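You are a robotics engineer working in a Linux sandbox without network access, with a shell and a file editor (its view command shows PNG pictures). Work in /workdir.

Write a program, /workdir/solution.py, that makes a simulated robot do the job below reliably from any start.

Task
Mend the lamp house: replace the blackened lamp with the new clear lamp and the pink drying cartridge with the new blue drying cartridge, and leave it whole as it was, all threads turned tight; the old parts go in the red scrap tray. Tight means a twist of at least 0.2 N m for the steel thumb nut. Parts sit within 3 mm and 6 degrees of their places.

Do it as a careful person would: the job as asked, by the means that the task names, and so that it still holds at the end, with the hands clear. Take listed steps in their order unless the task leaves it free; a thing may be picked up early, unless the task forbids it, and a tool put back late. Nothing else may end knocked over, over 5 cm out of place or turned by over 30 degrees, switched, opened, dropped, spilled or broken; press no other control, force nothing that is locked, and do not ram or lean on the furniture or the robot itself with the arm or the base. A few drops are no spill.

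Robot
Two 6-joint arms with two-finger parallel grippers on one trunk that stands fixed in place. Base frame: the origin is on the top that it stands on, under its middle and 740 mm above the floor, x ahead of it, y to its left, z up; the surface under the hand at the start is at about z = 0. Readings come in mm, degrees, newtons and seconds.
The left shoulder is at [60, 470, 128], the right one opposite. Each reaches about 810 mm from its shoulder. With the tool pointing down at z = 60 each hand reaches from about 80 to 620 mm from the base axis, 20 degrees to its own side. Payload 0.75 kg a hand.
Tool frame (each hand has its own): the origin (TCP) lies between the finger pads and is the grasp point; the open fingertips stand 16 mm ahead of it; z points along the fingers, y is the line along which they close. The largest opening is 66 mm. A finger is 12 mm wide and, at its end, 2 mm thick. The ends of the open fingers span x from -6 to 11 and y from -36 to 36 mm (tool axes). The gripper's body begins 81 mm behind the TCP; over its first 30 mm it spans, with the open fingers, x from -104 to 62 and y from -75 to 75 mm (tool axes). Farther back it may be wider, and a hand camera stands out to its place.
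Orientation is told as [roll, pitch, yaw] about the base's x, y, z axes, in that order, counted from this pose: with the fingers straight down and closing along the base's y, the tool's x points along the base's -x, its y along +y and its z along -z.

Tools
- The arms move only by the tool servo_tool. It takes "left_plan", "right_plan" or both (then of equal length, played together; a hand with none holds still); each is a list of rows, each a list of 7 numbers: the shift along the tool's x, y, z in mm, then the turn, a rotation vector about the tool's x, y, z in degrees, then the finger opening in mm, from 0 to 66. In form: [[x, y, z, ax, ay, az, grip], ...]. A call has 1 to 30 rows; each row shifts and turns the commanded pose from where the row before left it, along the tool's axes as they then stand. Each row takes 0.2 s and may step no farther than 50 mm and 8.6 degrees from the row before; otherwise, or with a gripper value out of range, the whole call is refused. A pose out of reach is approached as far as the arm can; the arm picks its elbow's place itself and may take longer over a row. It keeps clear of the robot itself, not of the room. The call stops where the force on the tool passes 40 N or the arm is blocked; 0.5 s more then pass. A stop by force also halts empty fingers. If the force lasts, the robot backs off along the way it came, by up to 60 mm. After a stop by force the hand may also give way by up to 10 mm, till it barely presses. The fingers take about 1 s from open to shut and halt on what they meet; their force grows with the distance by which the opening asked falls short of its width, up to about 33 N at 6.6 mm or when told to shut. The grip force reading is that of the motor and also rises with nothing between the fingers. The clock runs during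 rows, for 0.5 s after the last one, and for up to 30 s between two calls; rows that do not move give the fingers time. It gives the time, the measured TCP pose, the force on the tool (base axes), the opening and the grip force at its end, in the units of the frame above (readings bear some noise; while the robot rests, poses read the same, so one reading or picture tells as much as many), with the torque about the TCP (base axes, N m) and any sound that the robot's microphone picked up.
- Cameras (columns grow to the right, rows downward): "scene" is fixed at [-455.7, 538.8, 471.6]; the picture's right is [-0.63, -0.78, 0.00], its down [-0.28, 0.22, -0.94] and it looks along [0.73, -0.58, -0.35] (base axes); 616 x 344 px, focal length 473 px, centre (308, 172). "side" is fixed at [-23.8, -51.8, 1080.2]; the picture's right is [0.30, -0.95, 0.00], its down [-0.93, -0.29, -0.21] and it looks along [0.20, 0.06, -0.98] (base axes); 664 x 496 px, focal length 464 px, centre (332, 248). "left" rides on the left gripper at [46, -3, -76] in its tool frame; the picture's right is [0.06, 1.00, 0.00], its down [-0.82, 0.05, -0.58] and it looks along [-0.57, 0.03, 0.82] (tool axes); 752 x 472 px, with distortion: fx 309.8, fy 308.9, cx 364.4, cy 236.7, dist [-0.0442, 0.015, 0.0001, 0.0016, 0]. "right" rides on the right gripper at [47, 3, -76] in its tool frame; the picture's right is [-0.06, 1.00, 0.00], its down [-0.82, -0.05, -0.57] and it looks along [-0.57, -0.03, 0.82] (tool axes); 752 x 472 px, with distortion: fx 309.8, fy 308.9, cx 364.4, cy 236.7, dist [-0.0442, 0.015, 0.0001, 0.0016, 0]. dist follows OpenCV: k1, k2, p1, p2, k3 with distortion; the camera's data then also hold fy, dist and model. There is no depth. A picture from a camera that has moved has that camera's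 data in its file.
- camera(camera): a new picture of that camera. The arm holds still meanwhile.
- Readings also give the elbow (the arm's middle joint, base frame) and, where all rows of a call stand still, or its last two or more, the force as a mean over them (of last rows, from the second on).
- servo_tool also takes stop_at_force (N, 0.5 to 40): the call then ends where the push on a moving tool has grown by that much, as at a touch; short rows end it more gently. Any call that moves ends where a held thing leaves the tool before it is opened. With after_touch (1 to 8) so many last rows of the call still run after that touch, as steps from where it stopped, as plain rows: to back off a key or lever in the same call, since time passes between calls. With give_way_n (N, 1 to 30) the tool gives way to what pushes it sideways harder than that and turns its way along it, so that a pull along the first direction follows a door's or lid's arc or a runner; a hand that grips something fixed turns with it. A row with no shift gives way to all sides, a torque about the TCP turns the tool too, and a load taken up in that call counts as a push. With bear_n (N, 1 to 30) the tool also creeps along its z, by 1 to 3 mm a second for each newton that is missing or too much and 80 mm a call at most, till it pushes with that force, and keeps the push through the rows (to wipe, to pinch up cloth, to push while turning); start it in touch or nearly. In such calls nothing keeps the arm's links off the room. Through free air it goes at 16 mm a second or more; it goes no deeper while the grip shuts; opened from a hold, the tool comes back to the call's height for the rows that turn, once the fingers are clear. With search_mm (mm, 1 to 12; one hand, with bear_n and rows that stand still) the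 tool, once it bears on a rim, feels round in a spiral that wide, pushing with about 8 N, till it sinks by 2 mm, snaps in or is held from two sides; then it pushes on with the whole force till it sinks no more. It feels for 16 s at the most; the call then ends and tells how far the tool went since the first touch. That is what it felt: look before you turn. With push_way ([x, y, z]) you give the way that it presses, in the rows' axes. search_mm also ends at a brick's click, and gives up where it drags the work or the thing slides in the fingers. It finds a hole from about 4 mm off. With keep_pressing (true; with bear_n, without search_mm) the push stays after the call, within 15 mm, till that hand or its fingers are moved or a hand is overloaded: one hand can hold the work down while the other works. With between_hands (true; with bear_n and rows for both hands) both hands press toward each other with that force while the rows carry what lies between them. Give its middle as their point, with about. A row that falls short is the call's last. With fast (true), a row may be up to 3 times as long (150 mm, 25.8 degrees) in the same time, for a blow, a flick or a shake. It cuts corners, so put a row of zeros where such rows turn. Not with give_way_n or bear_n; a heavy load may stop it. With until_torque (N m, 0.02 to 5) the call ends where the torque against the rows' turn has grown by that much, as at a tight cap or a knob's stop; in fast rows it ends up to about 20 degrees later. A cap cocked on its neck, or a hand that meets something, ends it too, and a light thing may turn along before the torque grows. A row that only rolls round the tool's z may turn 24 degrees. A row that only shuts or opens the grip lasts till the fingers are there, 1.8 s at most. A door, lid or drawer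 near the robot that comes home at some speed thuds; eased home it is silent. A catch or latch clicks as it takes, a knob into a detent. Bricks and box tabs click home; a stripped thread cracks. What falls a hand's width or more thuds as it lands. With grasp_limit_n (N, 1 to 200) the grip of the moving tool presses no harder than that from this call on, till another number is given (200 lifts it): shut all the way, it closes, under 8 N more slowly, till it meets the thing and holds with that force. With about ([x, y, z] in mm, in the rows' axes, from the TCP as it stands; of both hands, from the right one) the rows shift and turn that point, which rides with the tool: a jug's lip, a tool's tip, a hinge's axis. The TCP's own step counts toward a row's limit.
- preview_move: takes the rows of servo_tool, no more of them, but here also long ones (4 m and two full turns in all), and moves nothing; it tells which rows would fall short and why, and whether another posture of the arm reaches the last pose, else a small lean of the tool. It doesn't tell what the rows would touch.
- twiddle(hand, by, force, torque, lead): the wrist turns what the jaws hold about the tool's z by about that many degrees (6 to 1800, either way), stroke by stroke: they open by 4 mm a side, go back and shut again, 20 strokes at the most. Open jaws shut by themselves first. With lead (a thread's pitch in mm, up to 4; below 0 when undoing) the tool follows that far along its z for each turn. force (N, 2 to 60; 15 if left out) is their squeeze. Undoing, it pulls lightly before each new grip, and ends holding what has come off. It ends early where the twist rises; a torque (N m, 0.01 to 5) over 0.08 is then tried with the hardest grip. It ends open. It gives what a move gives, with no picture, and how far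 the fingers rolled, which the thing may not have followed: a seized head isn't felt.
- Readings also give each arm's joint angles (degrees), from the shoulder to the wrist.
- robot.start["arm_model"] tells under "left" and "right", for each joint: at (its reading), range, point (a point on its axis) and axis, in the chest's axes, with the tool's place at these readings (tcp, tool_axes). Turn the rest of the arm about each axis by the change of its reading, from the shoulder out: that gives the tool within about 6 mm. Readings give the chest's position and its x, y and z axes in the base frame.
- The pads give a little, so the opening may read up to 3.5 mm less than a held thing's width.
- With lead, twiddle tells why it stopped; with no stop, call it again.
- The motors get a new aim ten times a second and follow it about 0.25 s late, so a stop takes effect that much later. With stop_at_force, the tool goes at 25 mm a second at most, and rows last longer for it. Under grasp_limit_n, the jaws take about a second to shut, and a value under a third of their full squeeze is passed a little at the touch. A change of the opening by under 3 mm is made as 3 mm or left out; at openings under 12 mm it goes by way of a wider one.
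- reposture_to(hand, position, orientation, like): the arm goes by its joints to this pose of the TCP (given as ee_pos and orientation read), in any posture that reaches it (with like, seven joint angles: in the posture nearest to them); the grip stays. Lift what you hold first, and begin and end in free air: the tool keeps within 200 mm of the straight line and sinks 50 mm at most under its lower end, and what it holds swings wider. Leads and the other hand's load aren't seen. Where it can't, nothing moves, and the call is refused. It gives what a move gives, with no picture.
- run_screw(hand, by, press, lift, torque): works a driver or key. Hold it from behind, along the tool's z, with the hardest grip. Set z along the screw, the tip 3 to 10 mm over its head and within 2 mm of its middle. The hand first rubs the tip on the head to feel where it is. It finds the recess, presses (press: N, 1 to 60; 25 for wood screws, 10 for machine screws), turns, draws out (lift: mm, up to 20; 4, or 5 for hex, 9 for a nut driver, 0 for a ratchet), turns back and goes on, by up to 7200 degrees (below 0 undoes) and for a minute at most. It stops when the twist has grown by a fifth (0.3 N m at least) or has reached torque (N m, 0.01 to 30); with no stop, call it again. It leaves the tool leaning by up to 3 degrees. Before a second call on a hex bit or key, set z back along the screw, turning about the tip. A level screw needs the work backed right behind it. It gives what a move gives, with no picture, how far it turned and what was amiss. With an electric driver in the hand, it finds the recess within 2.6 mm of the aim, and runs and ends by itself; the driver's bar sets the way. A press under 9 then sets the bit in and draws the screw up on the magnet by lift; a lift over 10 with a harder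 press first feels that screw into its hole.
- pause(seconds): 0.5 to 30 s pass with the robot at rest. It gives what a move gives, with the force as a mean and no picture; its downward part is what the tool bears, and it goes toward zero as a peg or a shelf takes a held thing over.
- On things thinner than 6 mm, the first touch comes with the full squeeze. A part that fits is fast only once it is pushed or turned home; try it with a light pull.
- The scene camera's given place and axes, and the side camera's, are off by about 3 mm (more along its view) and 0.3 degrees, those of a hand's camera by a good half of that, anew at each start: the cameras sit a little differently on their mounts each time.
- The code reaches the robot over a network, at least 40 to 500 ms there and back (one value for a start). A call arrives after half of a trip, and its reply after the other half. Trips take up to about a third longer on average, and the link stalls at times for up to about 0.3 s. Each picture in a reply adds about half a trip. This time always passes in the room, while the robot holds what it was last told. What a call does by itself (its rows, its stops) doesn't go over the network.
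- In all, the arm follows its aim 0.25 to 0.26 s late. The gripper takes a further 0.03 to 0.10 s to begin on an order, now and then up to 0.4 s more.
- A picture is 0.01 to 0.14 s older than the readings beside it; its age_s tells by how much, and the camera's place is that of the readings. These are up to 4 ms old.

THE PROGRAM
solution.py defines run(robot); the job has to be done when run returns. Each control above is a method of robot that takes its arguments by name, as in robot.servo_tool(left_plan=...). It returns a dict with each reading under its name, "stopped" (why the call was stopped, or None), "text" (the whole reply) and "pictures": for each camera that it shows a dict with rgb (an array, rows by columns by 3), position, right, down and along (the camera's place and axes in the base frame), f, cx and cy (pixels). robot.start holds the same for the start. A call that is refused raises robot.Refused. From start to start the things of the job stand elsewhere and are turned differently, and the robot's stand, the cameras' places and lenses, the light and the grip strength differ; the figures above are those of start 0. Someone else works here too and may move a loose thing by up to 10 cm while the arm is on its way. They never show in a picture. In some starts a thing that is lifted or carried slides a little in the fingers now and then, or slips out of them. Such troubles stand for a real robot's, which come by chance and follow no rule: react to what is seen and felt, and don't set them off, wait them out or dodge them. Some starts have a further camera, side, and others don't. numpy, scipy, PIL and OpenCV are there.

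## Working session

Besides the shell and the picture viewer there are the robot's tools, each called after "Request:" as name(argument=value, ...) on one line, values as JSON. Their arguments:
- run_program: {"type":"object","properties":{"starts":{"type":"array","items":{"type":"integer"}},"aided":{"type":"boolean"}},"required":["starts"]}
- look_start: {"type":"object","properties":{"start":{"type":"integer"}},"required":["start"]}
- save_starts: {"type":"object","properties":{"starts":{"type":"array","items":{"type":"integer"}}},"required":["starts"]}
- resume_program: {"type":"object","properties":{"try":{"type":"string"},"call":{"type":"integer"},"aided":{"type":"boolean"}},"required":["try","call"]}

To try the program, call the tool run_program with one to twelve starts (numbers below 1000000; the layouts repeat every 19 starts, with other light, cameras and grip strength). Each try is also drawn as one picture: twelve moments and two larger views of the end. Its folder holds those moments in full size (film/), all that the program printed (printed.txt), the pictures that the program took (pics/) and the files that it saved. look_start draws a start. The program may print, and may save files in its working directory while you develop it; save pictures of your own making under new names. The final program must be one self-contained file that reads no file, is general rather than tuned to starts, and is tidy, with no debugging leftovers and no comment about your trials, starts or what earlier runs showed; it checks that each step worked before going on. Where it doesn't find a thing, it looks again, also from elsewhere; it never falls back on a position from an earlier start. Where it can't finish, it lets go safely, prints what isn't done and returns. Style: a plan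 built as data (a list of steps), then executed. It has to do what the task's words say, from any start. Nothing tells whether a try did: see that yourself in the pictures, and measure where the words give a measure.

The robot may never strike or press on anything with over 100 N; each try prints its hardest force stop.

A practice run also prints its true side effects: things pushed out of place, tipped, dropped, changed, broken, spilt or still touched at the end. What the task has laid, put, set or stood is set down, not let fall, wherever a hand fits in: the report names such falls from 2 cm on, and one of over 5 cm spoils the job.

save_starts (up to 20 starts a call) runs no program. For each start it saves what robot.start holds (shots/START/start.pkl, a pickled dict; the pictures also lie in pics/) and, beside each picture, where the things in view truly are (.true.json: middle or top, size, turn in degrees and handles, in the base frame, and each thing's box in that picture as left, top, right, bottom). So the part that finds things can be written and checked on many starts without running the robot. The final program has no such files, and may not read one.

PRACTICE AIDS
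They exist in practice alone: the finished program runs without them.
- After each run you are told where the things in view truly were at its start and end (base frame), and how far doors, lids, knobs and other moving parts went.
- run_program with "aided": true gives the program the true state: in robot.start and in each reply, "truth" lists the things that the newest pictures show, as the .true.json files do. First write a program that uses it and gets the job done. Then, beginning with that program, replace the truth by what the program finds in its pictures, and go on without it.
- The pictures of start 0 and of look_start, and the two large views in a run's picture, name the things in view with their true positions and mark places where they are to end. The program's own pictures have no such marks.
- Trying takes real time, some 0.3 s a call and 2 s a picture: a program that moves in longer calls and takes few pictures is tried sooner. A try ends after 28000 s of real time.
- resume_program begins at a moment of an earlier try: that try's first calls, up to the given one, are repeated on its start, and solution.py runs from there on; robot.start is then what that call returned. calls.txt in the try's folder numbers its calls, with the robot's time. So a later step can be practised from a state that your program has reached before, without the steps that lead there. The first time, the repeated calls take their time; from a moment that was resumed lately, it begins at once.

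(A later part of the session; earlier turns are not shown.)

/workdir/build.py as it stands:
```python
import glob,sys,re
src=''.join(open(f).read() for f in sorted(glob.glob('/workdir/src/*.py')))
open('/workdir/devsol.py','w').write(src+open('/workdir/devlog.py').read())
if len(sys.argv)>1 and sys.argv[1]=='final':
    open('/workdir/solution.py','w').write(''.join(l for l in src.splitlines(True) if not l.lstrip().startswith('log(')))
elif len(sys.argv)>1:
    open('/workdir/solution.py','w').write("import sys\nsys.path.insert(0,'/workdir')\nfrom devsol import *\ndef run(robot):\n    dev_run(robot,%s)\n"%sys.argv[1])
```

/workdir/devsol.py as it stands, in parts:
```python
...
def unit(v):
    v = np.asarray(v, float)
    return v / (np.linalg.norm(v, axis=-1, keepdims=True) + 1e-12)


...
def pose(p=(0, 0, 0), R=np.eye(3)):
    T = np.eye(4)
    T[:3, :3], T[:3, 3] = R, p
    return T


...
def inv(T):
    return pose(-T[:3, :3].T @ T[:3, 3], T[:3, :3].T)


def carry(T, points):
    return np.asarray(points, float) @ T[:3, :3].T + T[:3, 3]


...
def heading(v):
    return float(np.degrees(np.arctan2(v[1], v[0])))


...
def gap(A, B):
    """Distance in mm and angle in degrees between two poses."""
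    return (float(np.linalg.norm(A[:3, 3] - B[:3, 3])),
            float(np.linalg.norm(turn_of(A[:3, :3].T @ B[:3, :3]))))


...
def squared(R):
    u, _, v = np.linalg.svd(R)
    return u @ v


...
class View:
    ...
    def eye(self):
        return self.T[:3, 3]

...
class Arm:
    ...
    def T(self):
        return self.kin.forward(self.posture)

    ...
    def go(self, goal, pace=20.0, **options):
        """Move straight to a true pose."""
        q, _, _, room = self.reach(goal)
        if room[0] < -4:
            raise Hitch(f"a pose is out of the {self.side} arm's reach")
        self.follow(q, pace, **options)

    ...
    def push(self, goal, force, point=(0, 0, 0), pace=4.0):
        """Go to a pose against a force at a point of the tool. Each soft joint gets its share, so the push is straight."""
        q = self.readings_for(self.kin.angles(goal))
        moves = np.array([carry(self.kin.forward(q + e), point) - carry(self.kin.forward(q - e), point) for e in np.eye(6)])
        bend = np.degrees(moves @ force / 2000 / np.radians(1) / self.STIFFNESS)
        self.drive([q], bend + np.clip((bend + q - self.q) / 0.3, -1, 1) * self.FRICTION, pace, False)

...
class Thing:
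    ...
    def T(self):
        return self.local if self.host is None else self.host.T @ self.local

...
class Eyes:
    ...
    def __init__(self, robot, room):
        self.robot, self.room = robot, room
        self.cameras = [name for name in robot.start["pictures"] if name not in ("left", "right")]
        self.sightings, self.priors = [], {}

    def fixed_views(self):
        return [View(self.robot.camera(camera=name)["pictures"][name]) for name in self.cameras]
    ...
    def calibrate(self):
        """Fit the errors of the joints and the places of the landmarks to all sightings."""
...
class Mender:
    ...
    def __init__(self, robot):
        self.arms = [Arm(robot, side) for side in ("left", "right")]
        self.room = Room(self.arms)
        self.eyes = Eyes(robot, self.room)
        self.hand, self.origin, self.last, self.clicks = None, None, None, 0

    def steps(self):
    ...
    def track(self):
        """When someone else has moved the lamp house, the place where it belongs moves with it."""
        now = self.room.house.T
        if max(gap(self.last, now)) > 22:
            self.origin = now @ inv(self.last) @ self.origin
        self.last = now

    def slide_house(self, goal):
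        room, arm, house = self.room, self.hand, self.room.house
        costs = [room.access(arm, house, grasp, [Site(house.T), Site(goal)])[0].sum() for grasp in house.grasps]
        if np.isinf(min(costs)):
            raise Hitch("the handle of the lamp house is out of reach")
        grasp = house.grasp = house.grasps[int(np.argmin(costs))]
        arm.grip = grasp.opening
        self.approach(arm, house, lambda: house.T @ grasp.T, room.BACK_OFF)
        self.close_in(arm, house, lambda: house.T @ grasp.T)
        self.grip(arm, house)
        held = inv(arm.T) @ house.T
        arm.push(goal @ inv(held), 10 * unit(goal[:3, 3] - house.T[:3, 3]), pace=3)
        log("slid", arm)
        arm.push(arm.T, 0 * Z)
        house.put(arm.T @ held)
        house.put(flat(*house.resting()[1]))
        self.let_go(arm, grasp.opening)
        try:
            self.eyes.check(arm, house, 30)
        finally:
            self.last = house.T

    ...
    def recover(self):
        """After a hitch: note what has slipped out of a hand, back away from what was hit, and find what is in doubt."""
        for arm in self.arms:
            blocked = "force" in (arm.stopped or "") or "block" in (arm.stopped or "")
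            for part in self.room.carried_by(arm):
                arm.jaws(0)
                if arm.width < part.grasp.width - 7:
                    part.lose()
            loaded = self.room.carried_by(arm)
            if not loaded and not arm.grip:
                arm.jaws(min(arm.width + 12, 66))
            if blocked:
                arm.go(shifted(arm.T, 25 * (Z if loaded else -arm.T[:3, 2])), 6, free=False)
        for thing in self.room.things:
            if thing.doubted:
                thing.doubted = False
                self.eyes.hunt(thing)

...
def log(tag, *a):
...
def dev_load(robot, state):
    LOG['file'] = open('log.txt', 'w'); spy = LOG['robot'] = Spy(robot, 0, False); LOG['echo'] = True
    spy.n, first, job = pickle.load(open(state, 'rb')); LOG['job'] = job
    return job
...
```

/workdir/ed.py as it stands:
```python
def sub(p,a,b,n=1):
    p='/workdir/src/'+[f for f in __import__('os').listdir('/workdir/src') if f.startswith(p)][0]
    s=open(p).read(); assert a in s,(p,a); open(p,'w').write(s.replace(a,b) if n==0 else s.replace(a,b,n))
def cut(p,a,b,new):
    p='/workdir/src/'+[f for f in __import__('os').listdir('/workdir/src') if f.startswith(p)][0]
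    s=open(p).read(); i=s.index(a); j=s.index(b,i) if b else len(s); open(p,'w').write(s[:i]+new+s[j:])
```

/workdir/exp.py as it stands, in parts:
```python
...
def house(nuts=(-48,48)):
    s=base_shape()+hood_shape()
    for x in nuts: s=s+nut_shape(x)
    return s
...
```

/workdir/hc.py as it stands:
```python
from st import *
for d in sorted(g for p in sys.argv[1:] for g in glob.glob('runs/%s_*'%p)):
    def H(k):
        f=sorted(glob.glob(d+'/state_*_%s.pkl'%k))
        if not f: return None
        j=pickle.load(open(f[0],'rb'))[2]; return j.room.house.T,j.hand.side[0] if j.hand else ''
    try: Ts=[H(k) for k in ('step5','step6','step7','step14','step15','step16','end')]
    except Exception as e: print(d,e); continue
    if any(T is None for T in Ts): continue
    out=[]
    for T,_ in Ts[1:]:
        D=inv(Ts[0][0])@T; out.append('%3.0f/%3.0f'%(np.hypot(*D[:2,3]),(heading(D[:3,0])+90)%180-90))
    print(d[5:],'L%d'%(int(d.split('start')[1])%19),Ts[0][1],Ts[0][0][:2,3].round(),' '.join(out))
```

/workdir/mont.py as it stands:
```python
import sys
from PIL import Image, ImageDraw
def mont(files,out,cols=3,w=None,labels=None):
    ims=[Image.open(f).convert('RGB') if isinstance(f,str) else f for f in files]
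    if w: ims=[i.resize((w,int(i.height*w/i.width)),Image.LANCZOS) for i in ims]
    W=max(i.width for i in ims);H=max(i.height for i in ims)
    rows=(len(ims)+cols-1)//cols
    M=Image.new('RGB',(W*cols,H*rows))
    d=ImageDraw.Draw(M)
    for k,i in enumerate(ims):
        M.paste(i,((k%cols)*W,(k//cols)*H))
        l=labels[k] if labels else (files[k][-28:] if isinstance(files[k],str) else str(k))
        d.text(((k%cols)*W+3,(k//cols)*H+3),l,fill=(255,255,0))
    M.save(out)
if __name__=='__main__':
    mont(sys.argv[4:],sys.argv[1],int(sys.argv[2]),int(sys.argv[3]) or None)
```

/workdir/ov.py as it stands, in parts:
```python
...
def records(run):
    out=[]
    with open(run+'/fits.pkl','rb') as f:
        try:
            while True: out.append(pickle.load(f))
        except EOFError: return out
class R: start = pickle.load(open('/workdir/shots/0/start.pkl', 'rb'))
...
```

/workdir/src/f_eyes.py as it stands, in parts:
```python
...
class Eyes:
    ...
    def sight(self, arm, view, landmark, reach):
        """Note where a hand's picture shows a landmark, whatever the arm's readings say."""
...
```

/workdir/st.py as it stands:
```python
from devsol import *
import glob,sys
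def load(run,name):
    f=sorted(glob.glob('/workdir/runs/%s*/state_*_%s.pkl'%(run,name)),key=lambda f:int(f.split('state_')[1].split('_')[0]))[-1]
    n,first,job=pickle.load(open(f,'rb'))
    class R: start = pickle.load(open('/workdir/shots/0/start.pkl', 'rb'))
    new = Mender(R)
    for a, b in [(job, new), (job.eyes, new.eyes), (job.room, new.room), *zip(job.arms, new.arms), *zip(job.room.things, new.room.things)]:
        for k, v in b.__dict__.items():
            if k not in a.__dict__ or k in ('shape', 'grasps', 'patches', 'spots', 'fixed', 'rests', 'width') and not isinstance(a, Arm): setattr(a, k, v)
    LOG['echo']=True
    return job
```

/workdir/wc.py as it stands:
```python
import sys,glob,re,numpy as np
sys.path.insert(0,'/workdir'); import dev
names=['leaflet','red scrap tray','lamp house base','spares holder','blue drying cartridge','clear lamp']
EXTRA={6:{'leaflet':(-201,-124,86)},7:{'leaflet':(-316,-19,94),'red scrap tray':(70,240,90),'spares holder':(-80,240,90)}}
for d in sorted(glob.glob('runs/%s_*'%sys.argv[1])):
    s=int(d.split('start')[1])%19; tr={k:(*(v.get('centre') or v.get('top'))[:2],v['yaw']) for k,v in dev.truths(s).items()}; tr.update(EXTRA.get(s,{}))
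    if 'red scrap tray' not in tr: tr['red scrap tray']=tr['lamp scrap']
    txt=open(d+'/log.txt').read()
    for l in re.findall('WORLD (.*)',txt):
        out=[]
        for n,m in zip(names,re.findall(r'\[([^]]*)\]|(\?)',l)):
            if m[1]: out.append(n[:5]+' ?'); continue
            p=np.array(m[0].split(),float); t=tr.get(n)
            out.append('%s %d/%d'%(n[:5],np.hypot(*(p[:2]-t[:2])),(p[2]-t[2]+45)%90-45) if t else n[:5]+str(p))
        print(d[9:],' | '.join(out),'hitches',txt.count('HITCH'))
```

Request:
run_program(starts=[65,67,49,52,55,62,63,45,57,59], aided=true)

```text
start 65: the program ran to its end; ended at 171 s after 53 calls; force stops 0; side effects: none; picture: runs/053_start65/film.png
truly, at the start (base frame, mm): lamp house base middle [45.0, 164.0, 52.0], turned -49.0 degrees; lamp hood middle [48.0, 167.0, 75.0], turned -49.0 degrees; blue drying cartridge middle [129.0, 3.0, 10.0], turned -142.0 degrees; clear lamp middle [290.0, 19.0, 14.0], turned 14.0 degrees; steel thumb nut middle [17.0, 203.0, 104.0], turned -49.0 degrees; steel thumb nut middle [80.0, 131.0, 104.0], turned -49.0 degrees; lamp scrap top [30.0, -240.0, 4.0], turned -90.0 degrees; spares holder middle [180.0, -240.0, 10.0], turned -90.0 degrees; leaflet middle [389.0, -890.0, 133.0], turned -90.0 degrees; leaflet middle [434.0, 50.0, 133.0], turned -90.0 degrees
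truly, at the end (base frame, mm): lamp house base middle [45.0, 164.0, 52.0], turned -49.0 degrees; lamp hood middle [48.0, 167.0, 75.0], turned -49.0 degrees; blue drying cartridge middle [129.0, 3.0, 10.0], turned -142.0 degrees; clear lamp middle [290.0, 19.0, 14.0], turned 14.0 degrees; steel thumb nut middle [17.0, 203.0, 104.0], turned -49.0 degrees; steel thumb nut middle [80.0, 131.0, 104.0], turned -49.0 degrees; lamp scrap top [30.0, -240.0, 4.0], turned -90.0 degrees; spares holder middle [180.0, -240.0, 10.0], turned -90.0 degrees; red scrap tray middle [30.0, -240.0, 15.0], turned -90.0 degrees; leaflet middle [434.0, 50.0, 133.0], turned -90.0 degrees
calls 53 wall 326 cpu 59

start 67: the program ran to its end; ended at 173 s after 53 calls; force stops 0; side effects: none; picture: runs/053_start67/film.png
truly, at the start (base frame, mm): lamp house base middle [59.0, 188.0, 52.0], turned -100.0 degrees; lamp hood middle [64.0, 187.0, 75.0], turned -100.0 degrees; blue drying cartridge middle [158.0, 32.0, 10.0], turned -149.0 degrees; clear lamp middle [342.0, -182.0, 14.0], turned 7.0 degrees; steel thumb nut middle [72.0, 234.0, 104.0], turned -100.0 degrees; steel thumb nut middle [55.0, 140.0, 104.0], turned -100.0 degrees; lamp scrap top [30.0, -240.0, 4.0], turned -90.0 degrees; spares holder middle [180.0, -240.0, 10.0], turned -90.0 degrees; leaflet middle [367.0, 124.0, 133.0], turned -106.0 degrees; leaflet middle [389.0, -890.0, 133.0], turned -90.0 degrees
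truly, at the end (base frame, mm): lamp house base middle [59.0, 188.0, 52.0], turned -100.0 degrees; lamp hood middle [64.0, 187.0, 75.0], turned -100.0 degrees; blue drying cartridge middle [158.0, 32.0, 10.0], turned -149.0 degrees; clear lamp middle [342.0, -182.0, 14.0], turned 7.0 degrees; steel thumb nut middle [72.0, 234.0, 104.0], turned -100.0 degrees; steel thumb nut middle [55.0, 140.0, 104.0], turned -100.0 degrees; lamp scrap top [30.0, -240.0, 4.0], turned -90.0 degrees; spares holder middle [180.0, -240.0, 10.0], turned -90.0 degrees; red scrap tray middle [30.0, -240.0, 15.0], turned -90.0 degrees; leaflet middle [367.0, 124.0, 133.0], turned -106.0 degrees
calls 53 wall 319 cpu 55

start 49: the program ran to its end; ended at 172 s after 51 calls; force stops 0; side effects: none; picture: runs/053_start49/film.png
truly, at the start (base frame, mm): lamp house base middle [459.0, -74.0, 52.0], turned 55.0 degrees; lamp hood middle [455.0, -71.0, 75.0], turned 55.0 degrees; blue drying cartridge middle [222.0, 245.0, 10.0], turned -103.0 degrees; clear lamp middle [424.0, 88.0, 14.0], turned 28.0 degrees; steel thumb nut middle [427.0, -110.0, 104.0], turned 55.0 degrees; steel thumb nut middle [483.0, -32.0, 104.0], turned 55.0 degrees; lamp scrap top [470.0, 240.0, 4.0], turned 90.0 degrees; leaflet middle [186.0, -118.0, 133.0], turned 86.0 degrees; spares holder middle [320.0, 240.0, 10.0], turned 90.0 degrees; red scrap tray middle [470.0, 240.0, 15.0], turned 90.0 degrees
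truly, at the end (base frame, mm): lamp house base middle [459.0, -74.0, 52.0], turned 55.0 degrees; lamp hood middle [455.0, -71.0, 75.0], turned 55.0 degrees; blue drying cartridge middle [222.0, 245.0, 10.0], turned -103.0 degrees; clear lamp middle [424.0, 88.0, 14.0], turned 28.0 degrees; steel thumb nut middle [427.0, -110.0, 104.0], turned 55.0 degrees; steel thumb nut middle [483.0, -32.0, 104.0], turned 55.0 degrees; lamp scrap top [470.0, 240.0, 4.0], turned 90.0 degrees; leaflet middle [186.0, -118.0, 133.0], turned 86.0 degrees; spares holder middle [320.0, 240.0, 10.0], turned 90.0 degrees; red scrap tray middle [470.0, 240.0, 15.0], turned 90.0 degrees
calls 51 wall 316 cpu 56

start 52: the program ran to its end; ended at 178 s after 52 calls; force stops 0; side effects: none; picture: runs/053_start52/film.png
truly, at the start (base frame, mm): lamp house base middle [81.0, 188.0, 52.0], turned -19.0 degrees; lamp hood middle [82.0, 193.0, 75.0], turned -19.0 degrees; blue drying cartridge middle [172.0, -78.0, 10.0], turned 97.0 degrees; clear lamp middle [234.0, -24.0, 14.0], turned 80.0 degrees; steel thumb nut middle [37.0, 209.0, 104.0], turned -19.0 degrees; steel thumb nut middle [128.0, 177.0, 104.0], turned -19.0 degrees; lamp scrap top [30.0, -240.0, 4.0], turned -90.0 degrees; spares holder middle [180.0, -240.0, 10.0], turned -90.0 degrees; leaflet middle [389.0, -890.0, 133.0], turned -90.0 degrees
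truly, at the end (base frame, mm): lamp house base middle [81.0, 188.0, 52.0], turned -19.0 degrees; lamp hood middle [82.0, 193.0, 75.0], turned -19.0 degrees; blue drying cartridge middle [172.0, -78.0, 10.0], turned 97.0 degrees; clear lamp middle [234.0, -24.0, 14.0], turned 80.0 degrees; steel thumb nut middle [37.0, 209.0, 104.0], turned -19.0 degrees; steel thumb nut middle [128.0, 177.0, 104.0], turned -19.0 degrees; lamp scrap top [30.0, -240.0, 4.0], turned -90.0 degrees; spares holder middle [180.0, -240.0, 10.0], turned -90.0 degrees; red scrap tray middle [30.0, -240.0, 15.0], turned -90.0 degrees; leaflet middle [431.0, 13.0, 133.0], turned -84.0 degrees
calls 52 wall 330 cpu 59

start 55: the program ran to its end; ended at 176 s after 52 calls; force stops 0; side effects: none; picture: runs/053_start55/film.png
truly, at the start (base frame, mm): lamp house base middle [142.0, 55.0, 52.0], turned -100.0 degrees; lamp hood middle [147.0, 54.0, 75.0], turned -100.0 degrees; blue drying cartridge middle [275.0, -144.0, 10.0], turned 106.0 degrees; clear lamp middle [262.0, -52.0, 14.0], turned 1.0 degrees; steel thumb nut middle [155.0, 101.0, 104.0], turned -100.0 degrees; steel thumb nut middle [138.0, 7.0, 104.0], turned -100.0 degrees; lamp scrap top [30.0, -240.0, 4.0], turned -90.0 degrees; leaflet middle [413.0, 112.0, 133.0], turned -88.0 degrees; spares holder middle [180.0, -240.0, 10.0], turned -90.0 degrees; red scrap tray middle [30.0, -240.0, 15.0], turned -90.0 degrees
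truly, at the end (base frame, mm): lamp house base middle [142.0, 55.0, 52.0], turned -100.0 degrees; lamp hood middle [147.0, 54.0, 75.0], turned -100.0 degrees; blue drying cartridge middle [275.0, -144.0, 10.0], turned 106.0 degrees; clear lamp middle [262.0, -52.0, 14.0], turned 1.0 degrees; steel thumb nut middle [155.0, 101.0, 104.0], turned -100.0 degrees; steel thumb nut middle [138.0, 7.0, 104.0], turned -100.0 degrees; lamp scrap top [30.0, -240.0, 4.0], turned -90.0 degrees; spares holder middle [180.0, -240.0, 10.0], turned -90.0 degrees; red scrap tray middle [30.0, -240.0, 15.0], turned -90.0 degrees; leaflet middle [413.0, 112.0, 133.0], turned -88.0 degrees
calls 52 wall 334 cpu 61

start 62: the program ran to its end; ended at 170 s after 51 calls; force stops 0; side effects: none; picture: runs/053_start62/film.png
truly, at the start (base frame, mm): lamp house base middle [167.0, 101.0, 52.0], turned -129.0 degrees; lamp hood middle [170.0, 98.0, 75.0], turned -129.0 degrees; blue drying cartridge middle [127.0, -155.0, 10.0], turned 87.0 degrees; clear lamp middle [276.0, -67.0, 14.0], turned 124.0 degrees; steel thumb nut middle [201.0, 135.0, 104.0], turned -129.0 degrees; steel thumb nut middle [141.0, 60.0, 104.0], turned -129.0 degrees; lamp scrap top [30.0, -240.0, 4.0], turned -90.0 degrees; leaflet middle [431.0, -30.0, 133.0], turned -87.0 degrees; spares holder middle [180.0, -240.0, 10.0], turned -90.0 degrees; red scrap tray middle [30.0, -240.0, 15.0], turned -90.0 degrees
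truly, at the end (base frame, mm): lamp house base middle [167.0, 101.0, 52.0], turned -129.0 degrees; lamp hood middle [170.0, 98.0, 75.0], turned -129.0 degrees; blue drying cartridge middle [127.0, -155.0, 10.0], turned 87.0 degrees; clear lamp middle [276.0, -67.0, 14.0], turned 124.0 degrees; steel thumb nut middle [201.0, 135.0, 104.0], turned -129.0 degrees; steel thumb nut middle [141.0, 60.0, 104.0], turned -129.0 degrees; lamp scrap top [30.0, -240.0, 4.0], turned -90.0 degrees; spares holder middle [180.0, -240.0, 10.0], turned -90.0 degrees; red scrap tray middle [30.0, -240.0, 15.0], turned -90.0 degrees; leaflet middle [431.0, -30.0, 133.0], turned -87.0 degrees
calls 51 wall 336 cpu 63

start 63: the program ran to its end; ended at 183 s after 52 calls; force stops 0; side effects: none; picture: runs/053_start63/film.png
truly, at the start (base frame, mm): lamp house base middle [139.0, 7.0, 52.0], turned 74.0 degrees; lamp hood middle [134.0, 8.0, 75.0], turned 74.0 degrees; blue drying cartridge middle [74.0, -135.0, 10.0], turned -136.0 degrees; clear lamp middle [-105.0, 161.0, 14.0], turned 116.0 degrees; steel thumb nut middle [121.0, -38.0, 104.0], turned 74.0 degrees; steel thumb nut middle [148.0, 54.0, 104.0], turned 74.0 degrees; red scrap tray middle [170.0, 240.0, 15.0], turned 90.0 degrees; spares holder middle [20.0, 240.0, 10.0], turned 90.0 degrees
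truly, at the end (base frame, mm): lamp house base middle [139.0, 7.0, 52.0], turned 74.0 degrees; lamp hood middle [134.0, 8.0, 75.0], turned 74.0 degrees; blue drying cartridge middle [74.0, -135.0, 10.0], turned -136.0 degrees; clear lamp middle [-105.0, 161.0, 14.0], turned 116.0 degrees; steel thumb nut middle [121.0, -38.0, 104.0], turned 74.0 degrees; steel thumb nut middle [148.0, 54.0, 104.0], turned 74.0 degrees; lamp scrap top [170.0, 240.0, 4.0], turned 90.0 degrees; red scrap tray middle [170.0, 240.0, 15.0], turned 90.0 degrees; spares holder middle [20.0, 240.0, 10.0], turned 90.0 degrees; leaflet middle [-201.0, -124.0, 133.0], turned 86.0 degrees
calls 52 wall 330 cpu 58

start 45: the program ran to its end; ended at 197 s after 53 calls; force stops 0; side effects: none; picture: runs/053_start45/film.png
truly, at the start (base frame, mm): lamp house base middle [28.0, -171.0, 52.0], turned 73.0 degrees; lamp hood middle [24.0, -170.0, 75.0], turned 73.0 degrees; blue drying cartridge middle [117.0, 8.0, 10.0], turned -109.0 degrees; clear lamp middle [-109.0, 11.0, 14.0], turned -116.0 degrees; steel thumb nut middle [10.0, -216.0, 104.0], turned 73.0 degrees; steel thumb nut middle [37.0, -124.0, 104.0], turned 73.0 degrees; lamp scrap top [70.0, 240.0, 4.0], turned 90.0 degrees
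truly, at the end (base frame, mm): lamp house base middle [28.0, -171.0, 52.0], turned 73.0 degrees; lamp hood middle [24.0, -170.0, 75.0], turned 73.0 degrees; blue drying cartridge middle [117.0, 8.0, 10.0], turned -109.0 degrees; clear lamp middle [-109.0, 11.0, 14.0], turned -116.0 degrees; steel thumb nut middle [10.0, -216.0, 104.0], turned 73.0 degrees; steel thumb nut middle [37.0, -124.0, 104.0], turned 73.0 degrees; lamp scrap top [70.0, 240.0, 4.0], turned 90.0 degrees; leaflet middle [-316.0, -19.0, 133.0], turned 94.0 degrees; red scrap tray middle [70.0, 240.0, 15.0], turned 90.0 degrees
calls 53 wall 328 cpu 55

start 57: the program ran to its end; ended at 163 s after 51 calls; force stops 0; side effects: none; picture: runs/053_start57/film.png
truly, at the start (base frame, mm): lamp house base middle [140.0, 173.0, 52.0], turned -88.0 degrees; lamp hood middle [145.0, 173.0, 75.0], turned -88.0 degrees; blue drying cartridge middle [168.0, -30.0, 10.0], turned 14.0 degrees; clear lamp middle [237.0, -293.0, 14.0], turned 1.0 degrees; steel thumb nut middle [144.0, 221.0, 104.0], turned -88.0 degrees; steel thumb nut middle [147.0, 125.0, 104.0], turned -88.0 degrees; lamp scrap top [30.0, -240.0, 4.0], turned -90.0 degrees; spares holder middle [189.0, -295.0, 10.0], turned -63.0 degrees; leaflet middle [405.0, 113.0, 133.0], turned -78.0 degrees; leaflet middle [389.0, -890.0, 133.0], turned -90.0 degrees
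truly, at the end (base frame, mm): lamp house base middle [140.0, 173.0, 52.0], turned -88.0 degrees; lamp hood middle [145.0, 173.0, 75.0], turned -88.0 degrees; blue drying cartridge middle [168.0, -30.0, 10.0], turned 14.0 degrees; clear lamp middle [237.0, -293.0, 14.0], turned 1.0 degrees; steel thumb nut middle [144.0, 221.0, 104.0], turned -88.0 degrees; steel thumb nut middle [147.0, 125.0, 104.0], turned -88.0 degrees; lamp scrap top [30.0, -240.0, 4.0], turned -90.0 degrees; red scrap tray middle [30.0, -240.0, 15.0], turned -90.0 degrees; spares holder middle [189.0, -295.0, 10.0], turned -63.0 degrees; leaflet middle [405.0, 113.0, 133.0], turned -78.0 degrees
calls 51 wall 308 cpu 56

start 59: the program ran to its end; ended at 167 s after 52 calls; force stops 0; side effects: none; picture: runs/053_start59/film.png
truly, at the start (base frame, mm): lamp house base middle [127.0, 194.0, 52.0], turned -101.0 degrees; lamp hood middle [131.0, 193.0, 75.0], turned -101.0 degrees; blue drying cartridge middle [107.0, 38.0, 10.0], turned -1.0 degrees; clear lamp middle [90.0, -118.0, 14.0], turned -124.0 degrees; steel thumb nut middle [140.0, 240.0, 104.0], turned -101.0 degrees; steel thumb nut middle [123.0, 146.0, 104.0], turned -101.0 degrees; lamp scrap top [30.0, -240.0, 4.0], turned -90.0 degrees; spares holder middle [180.0, -240.0, 10.0], turned -90.0 degrees; leaflet middle [378.0, -68.0, 133.0], turned -88.0 degrees; leaflet middle [389.0, -890.0, 133.0], turned -90.0 degrees
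truly, at the end (base frame, mm): lamp house base middle [127.0, 194.0, 52.0], turned -101.0 degrees; lamp hood middle [131.0, 193.0, 75.0], turned -101.0 degrees; blue drying cartridge middle [107.0, 38.0, 10.0], turned -1.0 degrees; clear lamp middle [90.0, -118.0, 14.0], turned -124.0 degrees; steel thumb nut middle [140.0, 240.0, 104.0], turned -101.0 degrees; steel thumb nut middle [123.0, 146.0, 104.0], turned -101.0 degrees; lamp scrap top [30.0, -240.0, 4.0], turned -90.0 degrees; spares holder middle [180.0, -240.0, 10.0], turned -90.0 degrees; red scrap tray middle [30.0, -240.0, 15.0], turned -90.0 degrees; leaflet middle [378.0, -68.0, 133.0], turned -88.0 degrees
calls 52 wall 333 cpu 61
```

```bash
cd /workdir && python3 wc.py 053; for d in runs/053_*; do echo $d $(grep -c "sight.*fit 0.[6-9]\|sight.*fit 1" $d/log.txt) $(grep errors $d/log.txt | tail -1 | tr -s ' '); grep "HITCH\|route\|short" $d/log.txt; done
```

```text
start45 leafl 5/-1 | red s 5/0 | lamp  5/0 | spare 4/0 | blue  4/7 | clear 3/2 hitches 0
start45 leafl 5/-1 | red s 3/0 | lamp  6/0 | spare 1/0 | blue  4/7 | clear 3/2 hitches 0
start49 leafl 7/-2 | red s 21/-1 | lamp  8/-2 | spare 17/-6 | blue  17/-3 | clear 10/10 hitches 0
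start49 leafl 7/-2 | red s 10/-1 | lamp  2/-1 | spare 9/-1 | blue  17/-3 | clear 10/10 hitches 0
start52 leafl 2/0 | red s 4/0 | lamp  5/0 | spare 4/0 | blue  2/-1 | clear 1/-13 hitches 0
start52 leafl 2/0 | red s 5/0 | lamp  4/0 | spare 4/0 | blue  2/-1 | clear 1/-13 hitches 0
start55 leafl 6/-1 | red s 1/-1 | lamp  8/-2 | spare 2/-1 | blue  3/0 | clear 1/9 hitches 0
start55 leafl 6/-1 | red s 2/-1 | lamp  7/-1 | spare 2/-1 | blue  3/0 | clear 1/9 hitches 0
start57 leafl 1/0 | red s 3/0 | lamp  4/0 | spare 2/0 | blue  2/-3 | clear 0/17 hitches 0
start57 leafl 1/0 | red s 4/0 | lamp  3/0 | spare 4/0 | blue  2/-3 | clear 0/17 hitches 0
start59 leafl 8/0 | red s 3/0 | lamp  8/0 | spare 3/0 | blue  3/0 | clear 3/-11 hitches 0
start59 leafl 8/0 | red s 2/0 | lamp  7/0 | spare 4/0 | blue  3/0 | clear 3/-11 hitches 0
start62 leafl 3/-1 | red s 5/1 | lamp  4/1 | spare 6/1 | blue  3/0 | clear 5/12 hitches 0
start62 leafl 3/-1 | red s 4/1 | lamp  4/1 | spare 5/1 | blue  3/0 | clear 5/12 hitches 0
start63 leafl 8/1 | red s 12/1 | lamp  12/1 | spare 12/1 | blue  4/2 | clear 10/-16 hitches 0
start63 leafl 8/1 | red s 12/1 | lamp  14/1 | spare 12/1 | blue  4/2 | clear 10/-16 hitches 0
start65 leafl 6/0 | red s 3/0 | lamp  8/0 | spare 4/0 | blue  3/7 | clear 5/13 hitches 0
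start65 leafl 6/0 | red s 2/0 | lamp  8/0 | spare 3/0 | blue  3/7 | clear 5/13 hitches 0
start67 leafl 6/0 | red s 6/0 | lamp  10/0 | spare 6/0 | blue  3/3 | clear 2/-2 hitches 0
start67 leafl 6/0 | red s 4/0 | lamp  8/0 | spare 5/0 | blue  3/3 | clear 2/-2 hitches 0
runs/053_start45 21 [53|071] errors [-0.6 0.5 -0.2 2.5 0.2 1.9 -0.4 -0.1] [-1.1 -0.1 -0.3 3. 0.7 -0. -0.1 0.1]
[9|009] short 8.55 [-2.7  9.9 -6.7]
runs/053_start49 15 [51|066] errors [-1.4 0.3 -0.1 2.5 -3.4 0.6 -0.2 0.1] [-1.8 -0.4 -0. 3.3 -0.1 2.2 0.2 -0.1]
[33|042] short 9.14 [-9.4 12.7 -3.9]
[42|052] short 9.21 [-5.  -6.5 -1.2]
[50|064] short 7.25 [11.6  7.   1.8]
runs/053_start52 22 [52|069] errors [ 0.5 -0.8 -0.4 -2.4 0.9 -0.2 0.2 0.2] [ 0. 0.1 -0.1 -1.2 1.4 2.8 -0.4 0.3]
[9|009] short 7.12 [-2.8  9.2 -8.2]
[20|023] short 9.50 [-2.1 -6.6 -4.9]
[33|044] short 8.16 [-1.5  7.2  0.3]
[39|051] short 11.38 [-2.3  8.4  1.3]
[42|054] short 8.06 [ 3.5 -0.4  3.2]
runs/053_start55 23 [52|069] errors [-1.1 -0.1 -0.2 1.3 -1.1 2.2 0.3 -0. ] [-0.8 -0.5 0.7 1.2 -0.3 -2.3 0.2 0. ]
[31|040] short 7.65 [-0.9  6.7 -0.5]
runs/053_start57 22 [51|066] errors [ 0.9 -0.6 0.1 -2.5 1. -2. 0.1 0.1] [-0.2 0.3 -0.2 -0.2 1.4 -3.2 -0.1 0. ]
[9|009] short 9.51 [-3.1  8.3 -7.6]
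runs/053_start59 22 [52|066] errors [-0.4 -0.7 0.1 1.5 -0.7 0.8 0.3 0.1] [-1. -0.1 -0.2 3.1 -0.8 1.6 -0.2 0.2]
[9|009] short 9.17 [ 0.7 -2.7  2.3]
[33|041] short 9.84 [-0.9  9.6  1.2]
[39|049] short 14.19 [-0.5 10.2  1. ]
[42|051] short 9.97 [4.7 0.2 3.4]
runs/053_start62 22 [51|067] errors [ 1. -0.6 0.5 -1. 1. 2.7 0.4 -0.1] [-0.7 -0.4 -0.3 3.5 -1.1 -1.7 -0.1 0.2]
[31|039] short 7.27 [-1.8  7.  -3.4]
runs/053_start63 21 [52|070] errors [-1.5 0.9 0.3 6.6 3.8 -5.3 -0.3 -0.3] [ 1. 1.1 -0.2 -0.7 0.2 -0.1 -0.5 -0.3]
[9|010] short 7.33 [-2.4  8.6 -8. ]
[33|045] short 7.81 [-4.9  9.1 -1. ]
[38|051] short 9.61 [-1.5  6.5 -2.1]
[43|056] short 12.45 [-3.  -9.5 -2.8]
runs/053_start65 21 [53|068] errors [-0.6 0.3 -0.5 1.6 -0.8 -1.1 0.1 0.2] [ 0.3 0.5 -0.1 -1.7 -0.7 -0.1 -0.2 0. ]
[33|042] short 9.35 [-1.9  9.   0.3]
[40|050] short 10.11 [-2.4  9.4  0.8]
[43|053] short 7.43 [ 4.2 -0.5  4.1]
runs/053_start67 20 [53|068] errors [-0.2 -0.3 -0.2 1.8 -0.4 -5.1 0.2 0.2] [ 0.9 0.1 0.3 -1.6 -3. 1.5 -0.1 0.1]
[20|022] short 8.43 [-3.1 -8.1 -6.6]
[33|042] short 7.44 [-1.8  9.6  0.9]
[40|050] short 8.32 [-0.7  8.1  0.9]
```

```bash
cd /workdir && cat > /tmp/b.py <<'E'
import sys; sys.path.insert(0,'/workdir')
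from ov import *
for run in sorted(glob.glob('runs/050_start5[0348]')):
    job=pickle.load(open(glob.glob(run+'/state_*step2.pkl')[0],'rb'))[2]; arms={a.side:a for a in job.arms}; out={}
    for r in records(run):
        f=glob.glob('%s/pics/%s_*.json'%(run,r['pic']))[0]; side=f.split('_')[-1][:-5]
        if side not in arms: continue
        import json; p=json.load(open(f)); T=pose(p['position'],squared(np.array([p['right'],p['down'],p['along']]).T))
        out[r['pic']]=gap(T@inv(arms[side].told_mount),r['arms'][side][0])
    a=np.array(list(out.values())); print(run,len(a),np.percentile(a,[50,90,99,100],axis=0).T.round(2).tolist())
E
python3 /tmp/b.py
```

```text
runs/050_start50 119 [[0.83, 1.2, 1.38, 1.42], [0.15, 0.2, 0.25, 0.27]]
runs/050_start53 109 [[1.48, 2.08, 2.42, 2.44], [0.1, 0.16, 0.18, 0.18]]
runs/050_start54 113 [[1.31, 1.84, 2.01, 2.13], [0.09, 0.14, 0.17, 0.44]]
runs/050_start58 136 [[1.54, 2.17, 2.49, 2.54], [0.09, 0.14, 0.16, 0.39]]
```

```bash
cd /workdir && cat > /tmp/b.py <<'E'
import sys; sys.path.insert(0,'/workdir')
from ov import *
for run in sorted(glob.glob('runs/050_start5[0348]')):
    job=pickle.load(open(glob.glob(run+'/state_*step2.pkl')[0],'rb'))[2]; arms={a.side:a for a in job.arms}; out={}
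    for r in records(run):
        f=glob.glob('%s/pics/%s_*.json'%(run,r['pic']))[0]; side=f.split('_')[-1][:-5]
        if side !='left': continue
        import json; p=json.load(open(f)); T=pose(p['position'],squared(np.array([p['right'],p['down'],p['along']]).T))
        out[r['pic']]=(T,r['arms'][side][0])
    A=np.vstack([np.c_[np.eye(3),R[:3,:3]] for T,R in out.values()]); b=np.concatenate([T[:3,3]-R[:3,3] for T,R in out.values()])
    x=np.linalg.lstsq(A,b,rcond=None)[0]; res=np.linalg.norm((A@x-b).reshape(-1,3),axis=1)
    print(run,x.round(2).tolist(),arms['left'].told_mount[:3,3].round(2).tolist(),np.percentile(res,[50,90,100]).round(2).tolist())
E
python3 /tmp/b.py
```

```text
runs/050_start50 [-0.37, 0.66, 0.16, 46.46, -2.79, -76.08] [46.82, -2.13, -76.27] [0.22, 0.41, 0.56]
runs/050_start53 [0.58, 0.77, 1.18, 46.44, -2.79, -75.1] [45.75, -2.11, -76.12] [0.25, 0.39, 0.55]
runs/050_start54 [-0.24, 0.9, -1.91, 46.43, -2.78, -78.18] [46.86, -1.73, -76.49] [0.29, 0.42, 0.63]
runs/050_start58 [-1.0, 0.09, 0.21, 46.44, -2.8, -76.05] [47.61, -2.83, -76.39] [0.27, 0.42, 0.85]
```

```bash
cd /workdir && python3 - <<'E'
from ed import *
sub('f','''        self.sightings, self.priors = [], {}
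        for thing in room.things[:6]:''','''        self.sightings, self.priors = [], {}
        self.calibrate()
        for thing in room.things[:6]:''')
sub('g','''        self.hand, self.origin, self.last, self.clicks = None, None, None, 0
''','''        self.hand, self.origin, self.last, self.bumped, self.clicks = None, None, None, False, 0
''')
sub('g','''        if max(gap(self.last, now)) > 22:
            self.origin = now @ inv(self.last) @ self.origin
        self.last = now
''','''        if max(gap(self.last, now)) > 22 and not self.bumped:
            self.origin = now @ inv(self.last) @ self.origin
        self.last, self.bumped = now, False
''')
sub('g','''            if blocked:
                arm.go(''','''            if blocked:
                self.bumped = True
                arm.go(''')
sub('g','''        arm.push(goal @ inv(held), 10 * unit(goal[:3, 3] - house.T[:3, 3]), pace=3)
        log("slid", arm)
''','''        along, across, _ = carry(inv(house.T), goal[:3, 3])
        pairs = int(np.ceil(abs(across) / 20))
        tack = max(abs(across) - abs(along) / 2, 0) / pairs * np.sign(along)
        stops = [house.T @ pose((along * t + tack * (i % 2), across * t, 0)) for i, t in enumerate(np.linspace(0, 1, 2 * pairs + 1))]
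        for before, stop in zip(stops, stops[1:]):
            arm.push(stop @ inv(held), 11 * unit(stop[:3, 3] - before[:3, 3]) + 4 * Z, held[:3, 3], 3)
            log("slid", stop[:3, 3], (arm.T @ held)[:3, 3], arm)
''')
sub('g','''    def slide_house(self, goal):
''','''    def slide_house(self, goal):
        """Drag the lamp house by its handle. Pulled sideways it would tip, so it goes that way in tacks."""
''')
E
python3 build.py; cat > solution.py <<'E'
import sys
sys.path.insert(0,'/workdir')
from devsol import *
def run(robot):
    job=dev_load(robot,'/workdir/runs/050_start58/state_52_step5.pkl'); job.bumped=False
    h=job.room.house
    for d in ((0,30,0),(0,-30,0),(25,-25,0),(-45,5,0)):
        a=h.T
        try: job.slide_house(h.T@pose(d))
        except Hitch as e: print(e)
        D=inv(a)@h.T; print(d,D[:3,3],heading(D[:3,0]))
E
```

```text
(no output)
```

Request:
resume_program(try="runs/050_start58", call=52, aided=true)

```text
start 58: the program ran to its end; ended at 351 s after 70 calls; force stops 0; side effects: none; picture: runs/054_start58/film.png
truly, at the start (base frame, mm): lamp house base middle [185.0, 109.0, 52.0], turned -24.0 degrees; lamp hood middle [188.0, 114.0, 75.0], turned -24.0 degrees; blue drying cartridge middle [63.0, -77.0, 10.0], turned -68.0 degrees; clear lamp middle [159.0, -95.0, 14.0], turned 153.0 degrees; steel thumb nut middle [144.0, 133.0, 104.0], turned -24.0 degrees; steel thumb nut middle [231.0, 95.0, 104.0], turned -24.0 degrees; lamp scrap top [80.0, -240.0, 4.0], turned -90.0 degrees; leaflet middle [437.0, -71.0, 133.0], turned -88.0 degrees; spares holder middle [230.0, -240.0, 10.0], turned -90.0 degrees; red scrap tray middle [80.0, -240.0, 15.0], turned -90.0 degrees
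truly, at the end (base frame, mm): lamp house base middle [224.0, 125.0, 52.0], turned -21.0 degrees; lamp hood middle [226.0, 130.0, 75.0], turned -21.0 degrees; blue drying cartridge middle [63.0, -77.0, 10.0], turned -68.0 degrees; clear lamp middle [159.0, -95.0, 14.0], turned 153.0 degrees; steel thumb nut middle [181.0, 147.0, 104.0], turned -21.0 degrees; steel thumb nut middle [270.0, 112.0, 104.0], turned -21.0 degrees; lamp scrap top [80.0, -240.0, 4.0], turned -90.0 degrees; leaflet middle [437.0, -71.0, 133.0], turned -88.0 degrees; spares holder middle [230.0, -240.0, 10.0], turned -90.0 degrees; red scrap tray middle [80.0, -240.0, 15.0], turned -90.0 degrees
(0, 30, 0) [-1.5 31.  -0.3] 1.4529632511259887
(0, -30, 0) [ -6.6 -38.5   0.2] 2.0121006850218484
(25, -25, 0) [ 24.3 -25.1   0.2] 0.8360113414980281
(-45, 5, 0) [-47.    5.   -0.2] -1.6624522874365988
```

```bash
cd /workdir && grep "slid\|\] !" runs/054_start58/log.txt | cut -c1-200
```

```text
[64|086] slid [200.  102.2   0.1] [203.8  96.8   0.1] p[205.6  97.5 118.9] w9.3 F[-11.5  15.3  -6.3] M[0.02, -0.03, 0.13] 
[65|086] slid [183.5 101.3   0.1] [179.9  99.3   0.7] p[186.2  99.3 119.4] w9.3 F[16.  -8.2  1.1] M[0.45, -0.29, -0.14] 
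[66|086] slid [194.1  88.5   0.1] [195.9  82.2   0.8] p[197.3  83.3 119.6] w9.3 F[-11.5  15.4  -4.4] M[0.36, 0.19, 0.02] 
[67|086] slid [177.6  87.7   0.1] [175.7  85.4   1.3] p[181.7  85.6 120. ] w9.3 F[15.7 -6.3  0.8] M[0.33, -0.3, -0.13] 
[79|104] slid [195.2  87.3   0.4] [207.9  90.1   0.5] p[207.3  87.7 118.9] w9.3 F[-11.3   5.7  -8.7] M[-0.36, 0.14, 0.05] 
[80|104] slid [184.2 100.    0.4] [193.9 106.    0.8] p[197.8 103.  119.2] w9.3 F[ 16.3 -13.9  -0.9] M[-0.36, -0.28, 0.01] 
[81|104] slid [201.  101.2   0.4] [212.  107.7   0.8] p[211.8 103.9 119.2] w9.6 F[-12.2   8.6 -10.5] M[-0.34, 0.2, -0.01] 
[82|104] slid [190.  113.9   0.4] [198.5 121.5   1. ] p[202.7 118.  119.3] w9.3 F[ 16.9 -14.7  -1.1] M[0.07, -0.17, 0.09] 
[98|126] slid [189.4 129.5   0.3] [189.3 132.5   0.2] p[193.9 131.3 117.9] w9.3 F[ 14.2 -16.8   0.2] M[-0.11, -0.15, -0.01] 
[99|126] slid [191.8 135.3   0.3] [191.5 138.6   2.1] p[194.2 136.8 119.9] w9.6 F[ -4.4 -16.6   0.2] M[-0.77, 0.35, 0.34] 
[100|126] slid [182.2 145.6   0.3] [185.  151.3   0.6] p[188.5 148.6 118.4] w9.3 F[ 14.4 -14.   -3.3] M[-0.35, -0.2, -0.05] 
[101|126] slid [184.6 151.4   0.3] [186.  155.8   2. ] p[188.1 153.7 119.8] w9.6 F[ -2.  -17.2  -1.6] M[-0.67, 0.43, 0.31] 
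[117|147] slid [205.5 141.5  -0.1] [210.5 138.4   0.2] p[210.6 138.  119.6] w9.3 F[-13.   10.4  -2.5] M[0.04, 0.26, 0.11] 
[118|147] slid [226.1 131.5  -0.2] [231.4 129.7   0.4] p[230.8 129.2 119.7] w9.3 F[-14.5  14.9  -2. ] M[-0.28, 0.04, -0.07] 
```

```bash
cd /workdir && python3 - <<'E'
from ed import *
sub('g','pairs = int(np.ceil(abs(across) / 20))','pairs = int(abs(across) / 20) + 1')
sub('g','11 * unit(stop[:3, 3] - before[:3, 3]) + 4 * Z','8 * unit(stop[:3, 3] - before[:3, 3]) + 4 * Z')
E
python3 build.py ""
```

```text
(no output)
```

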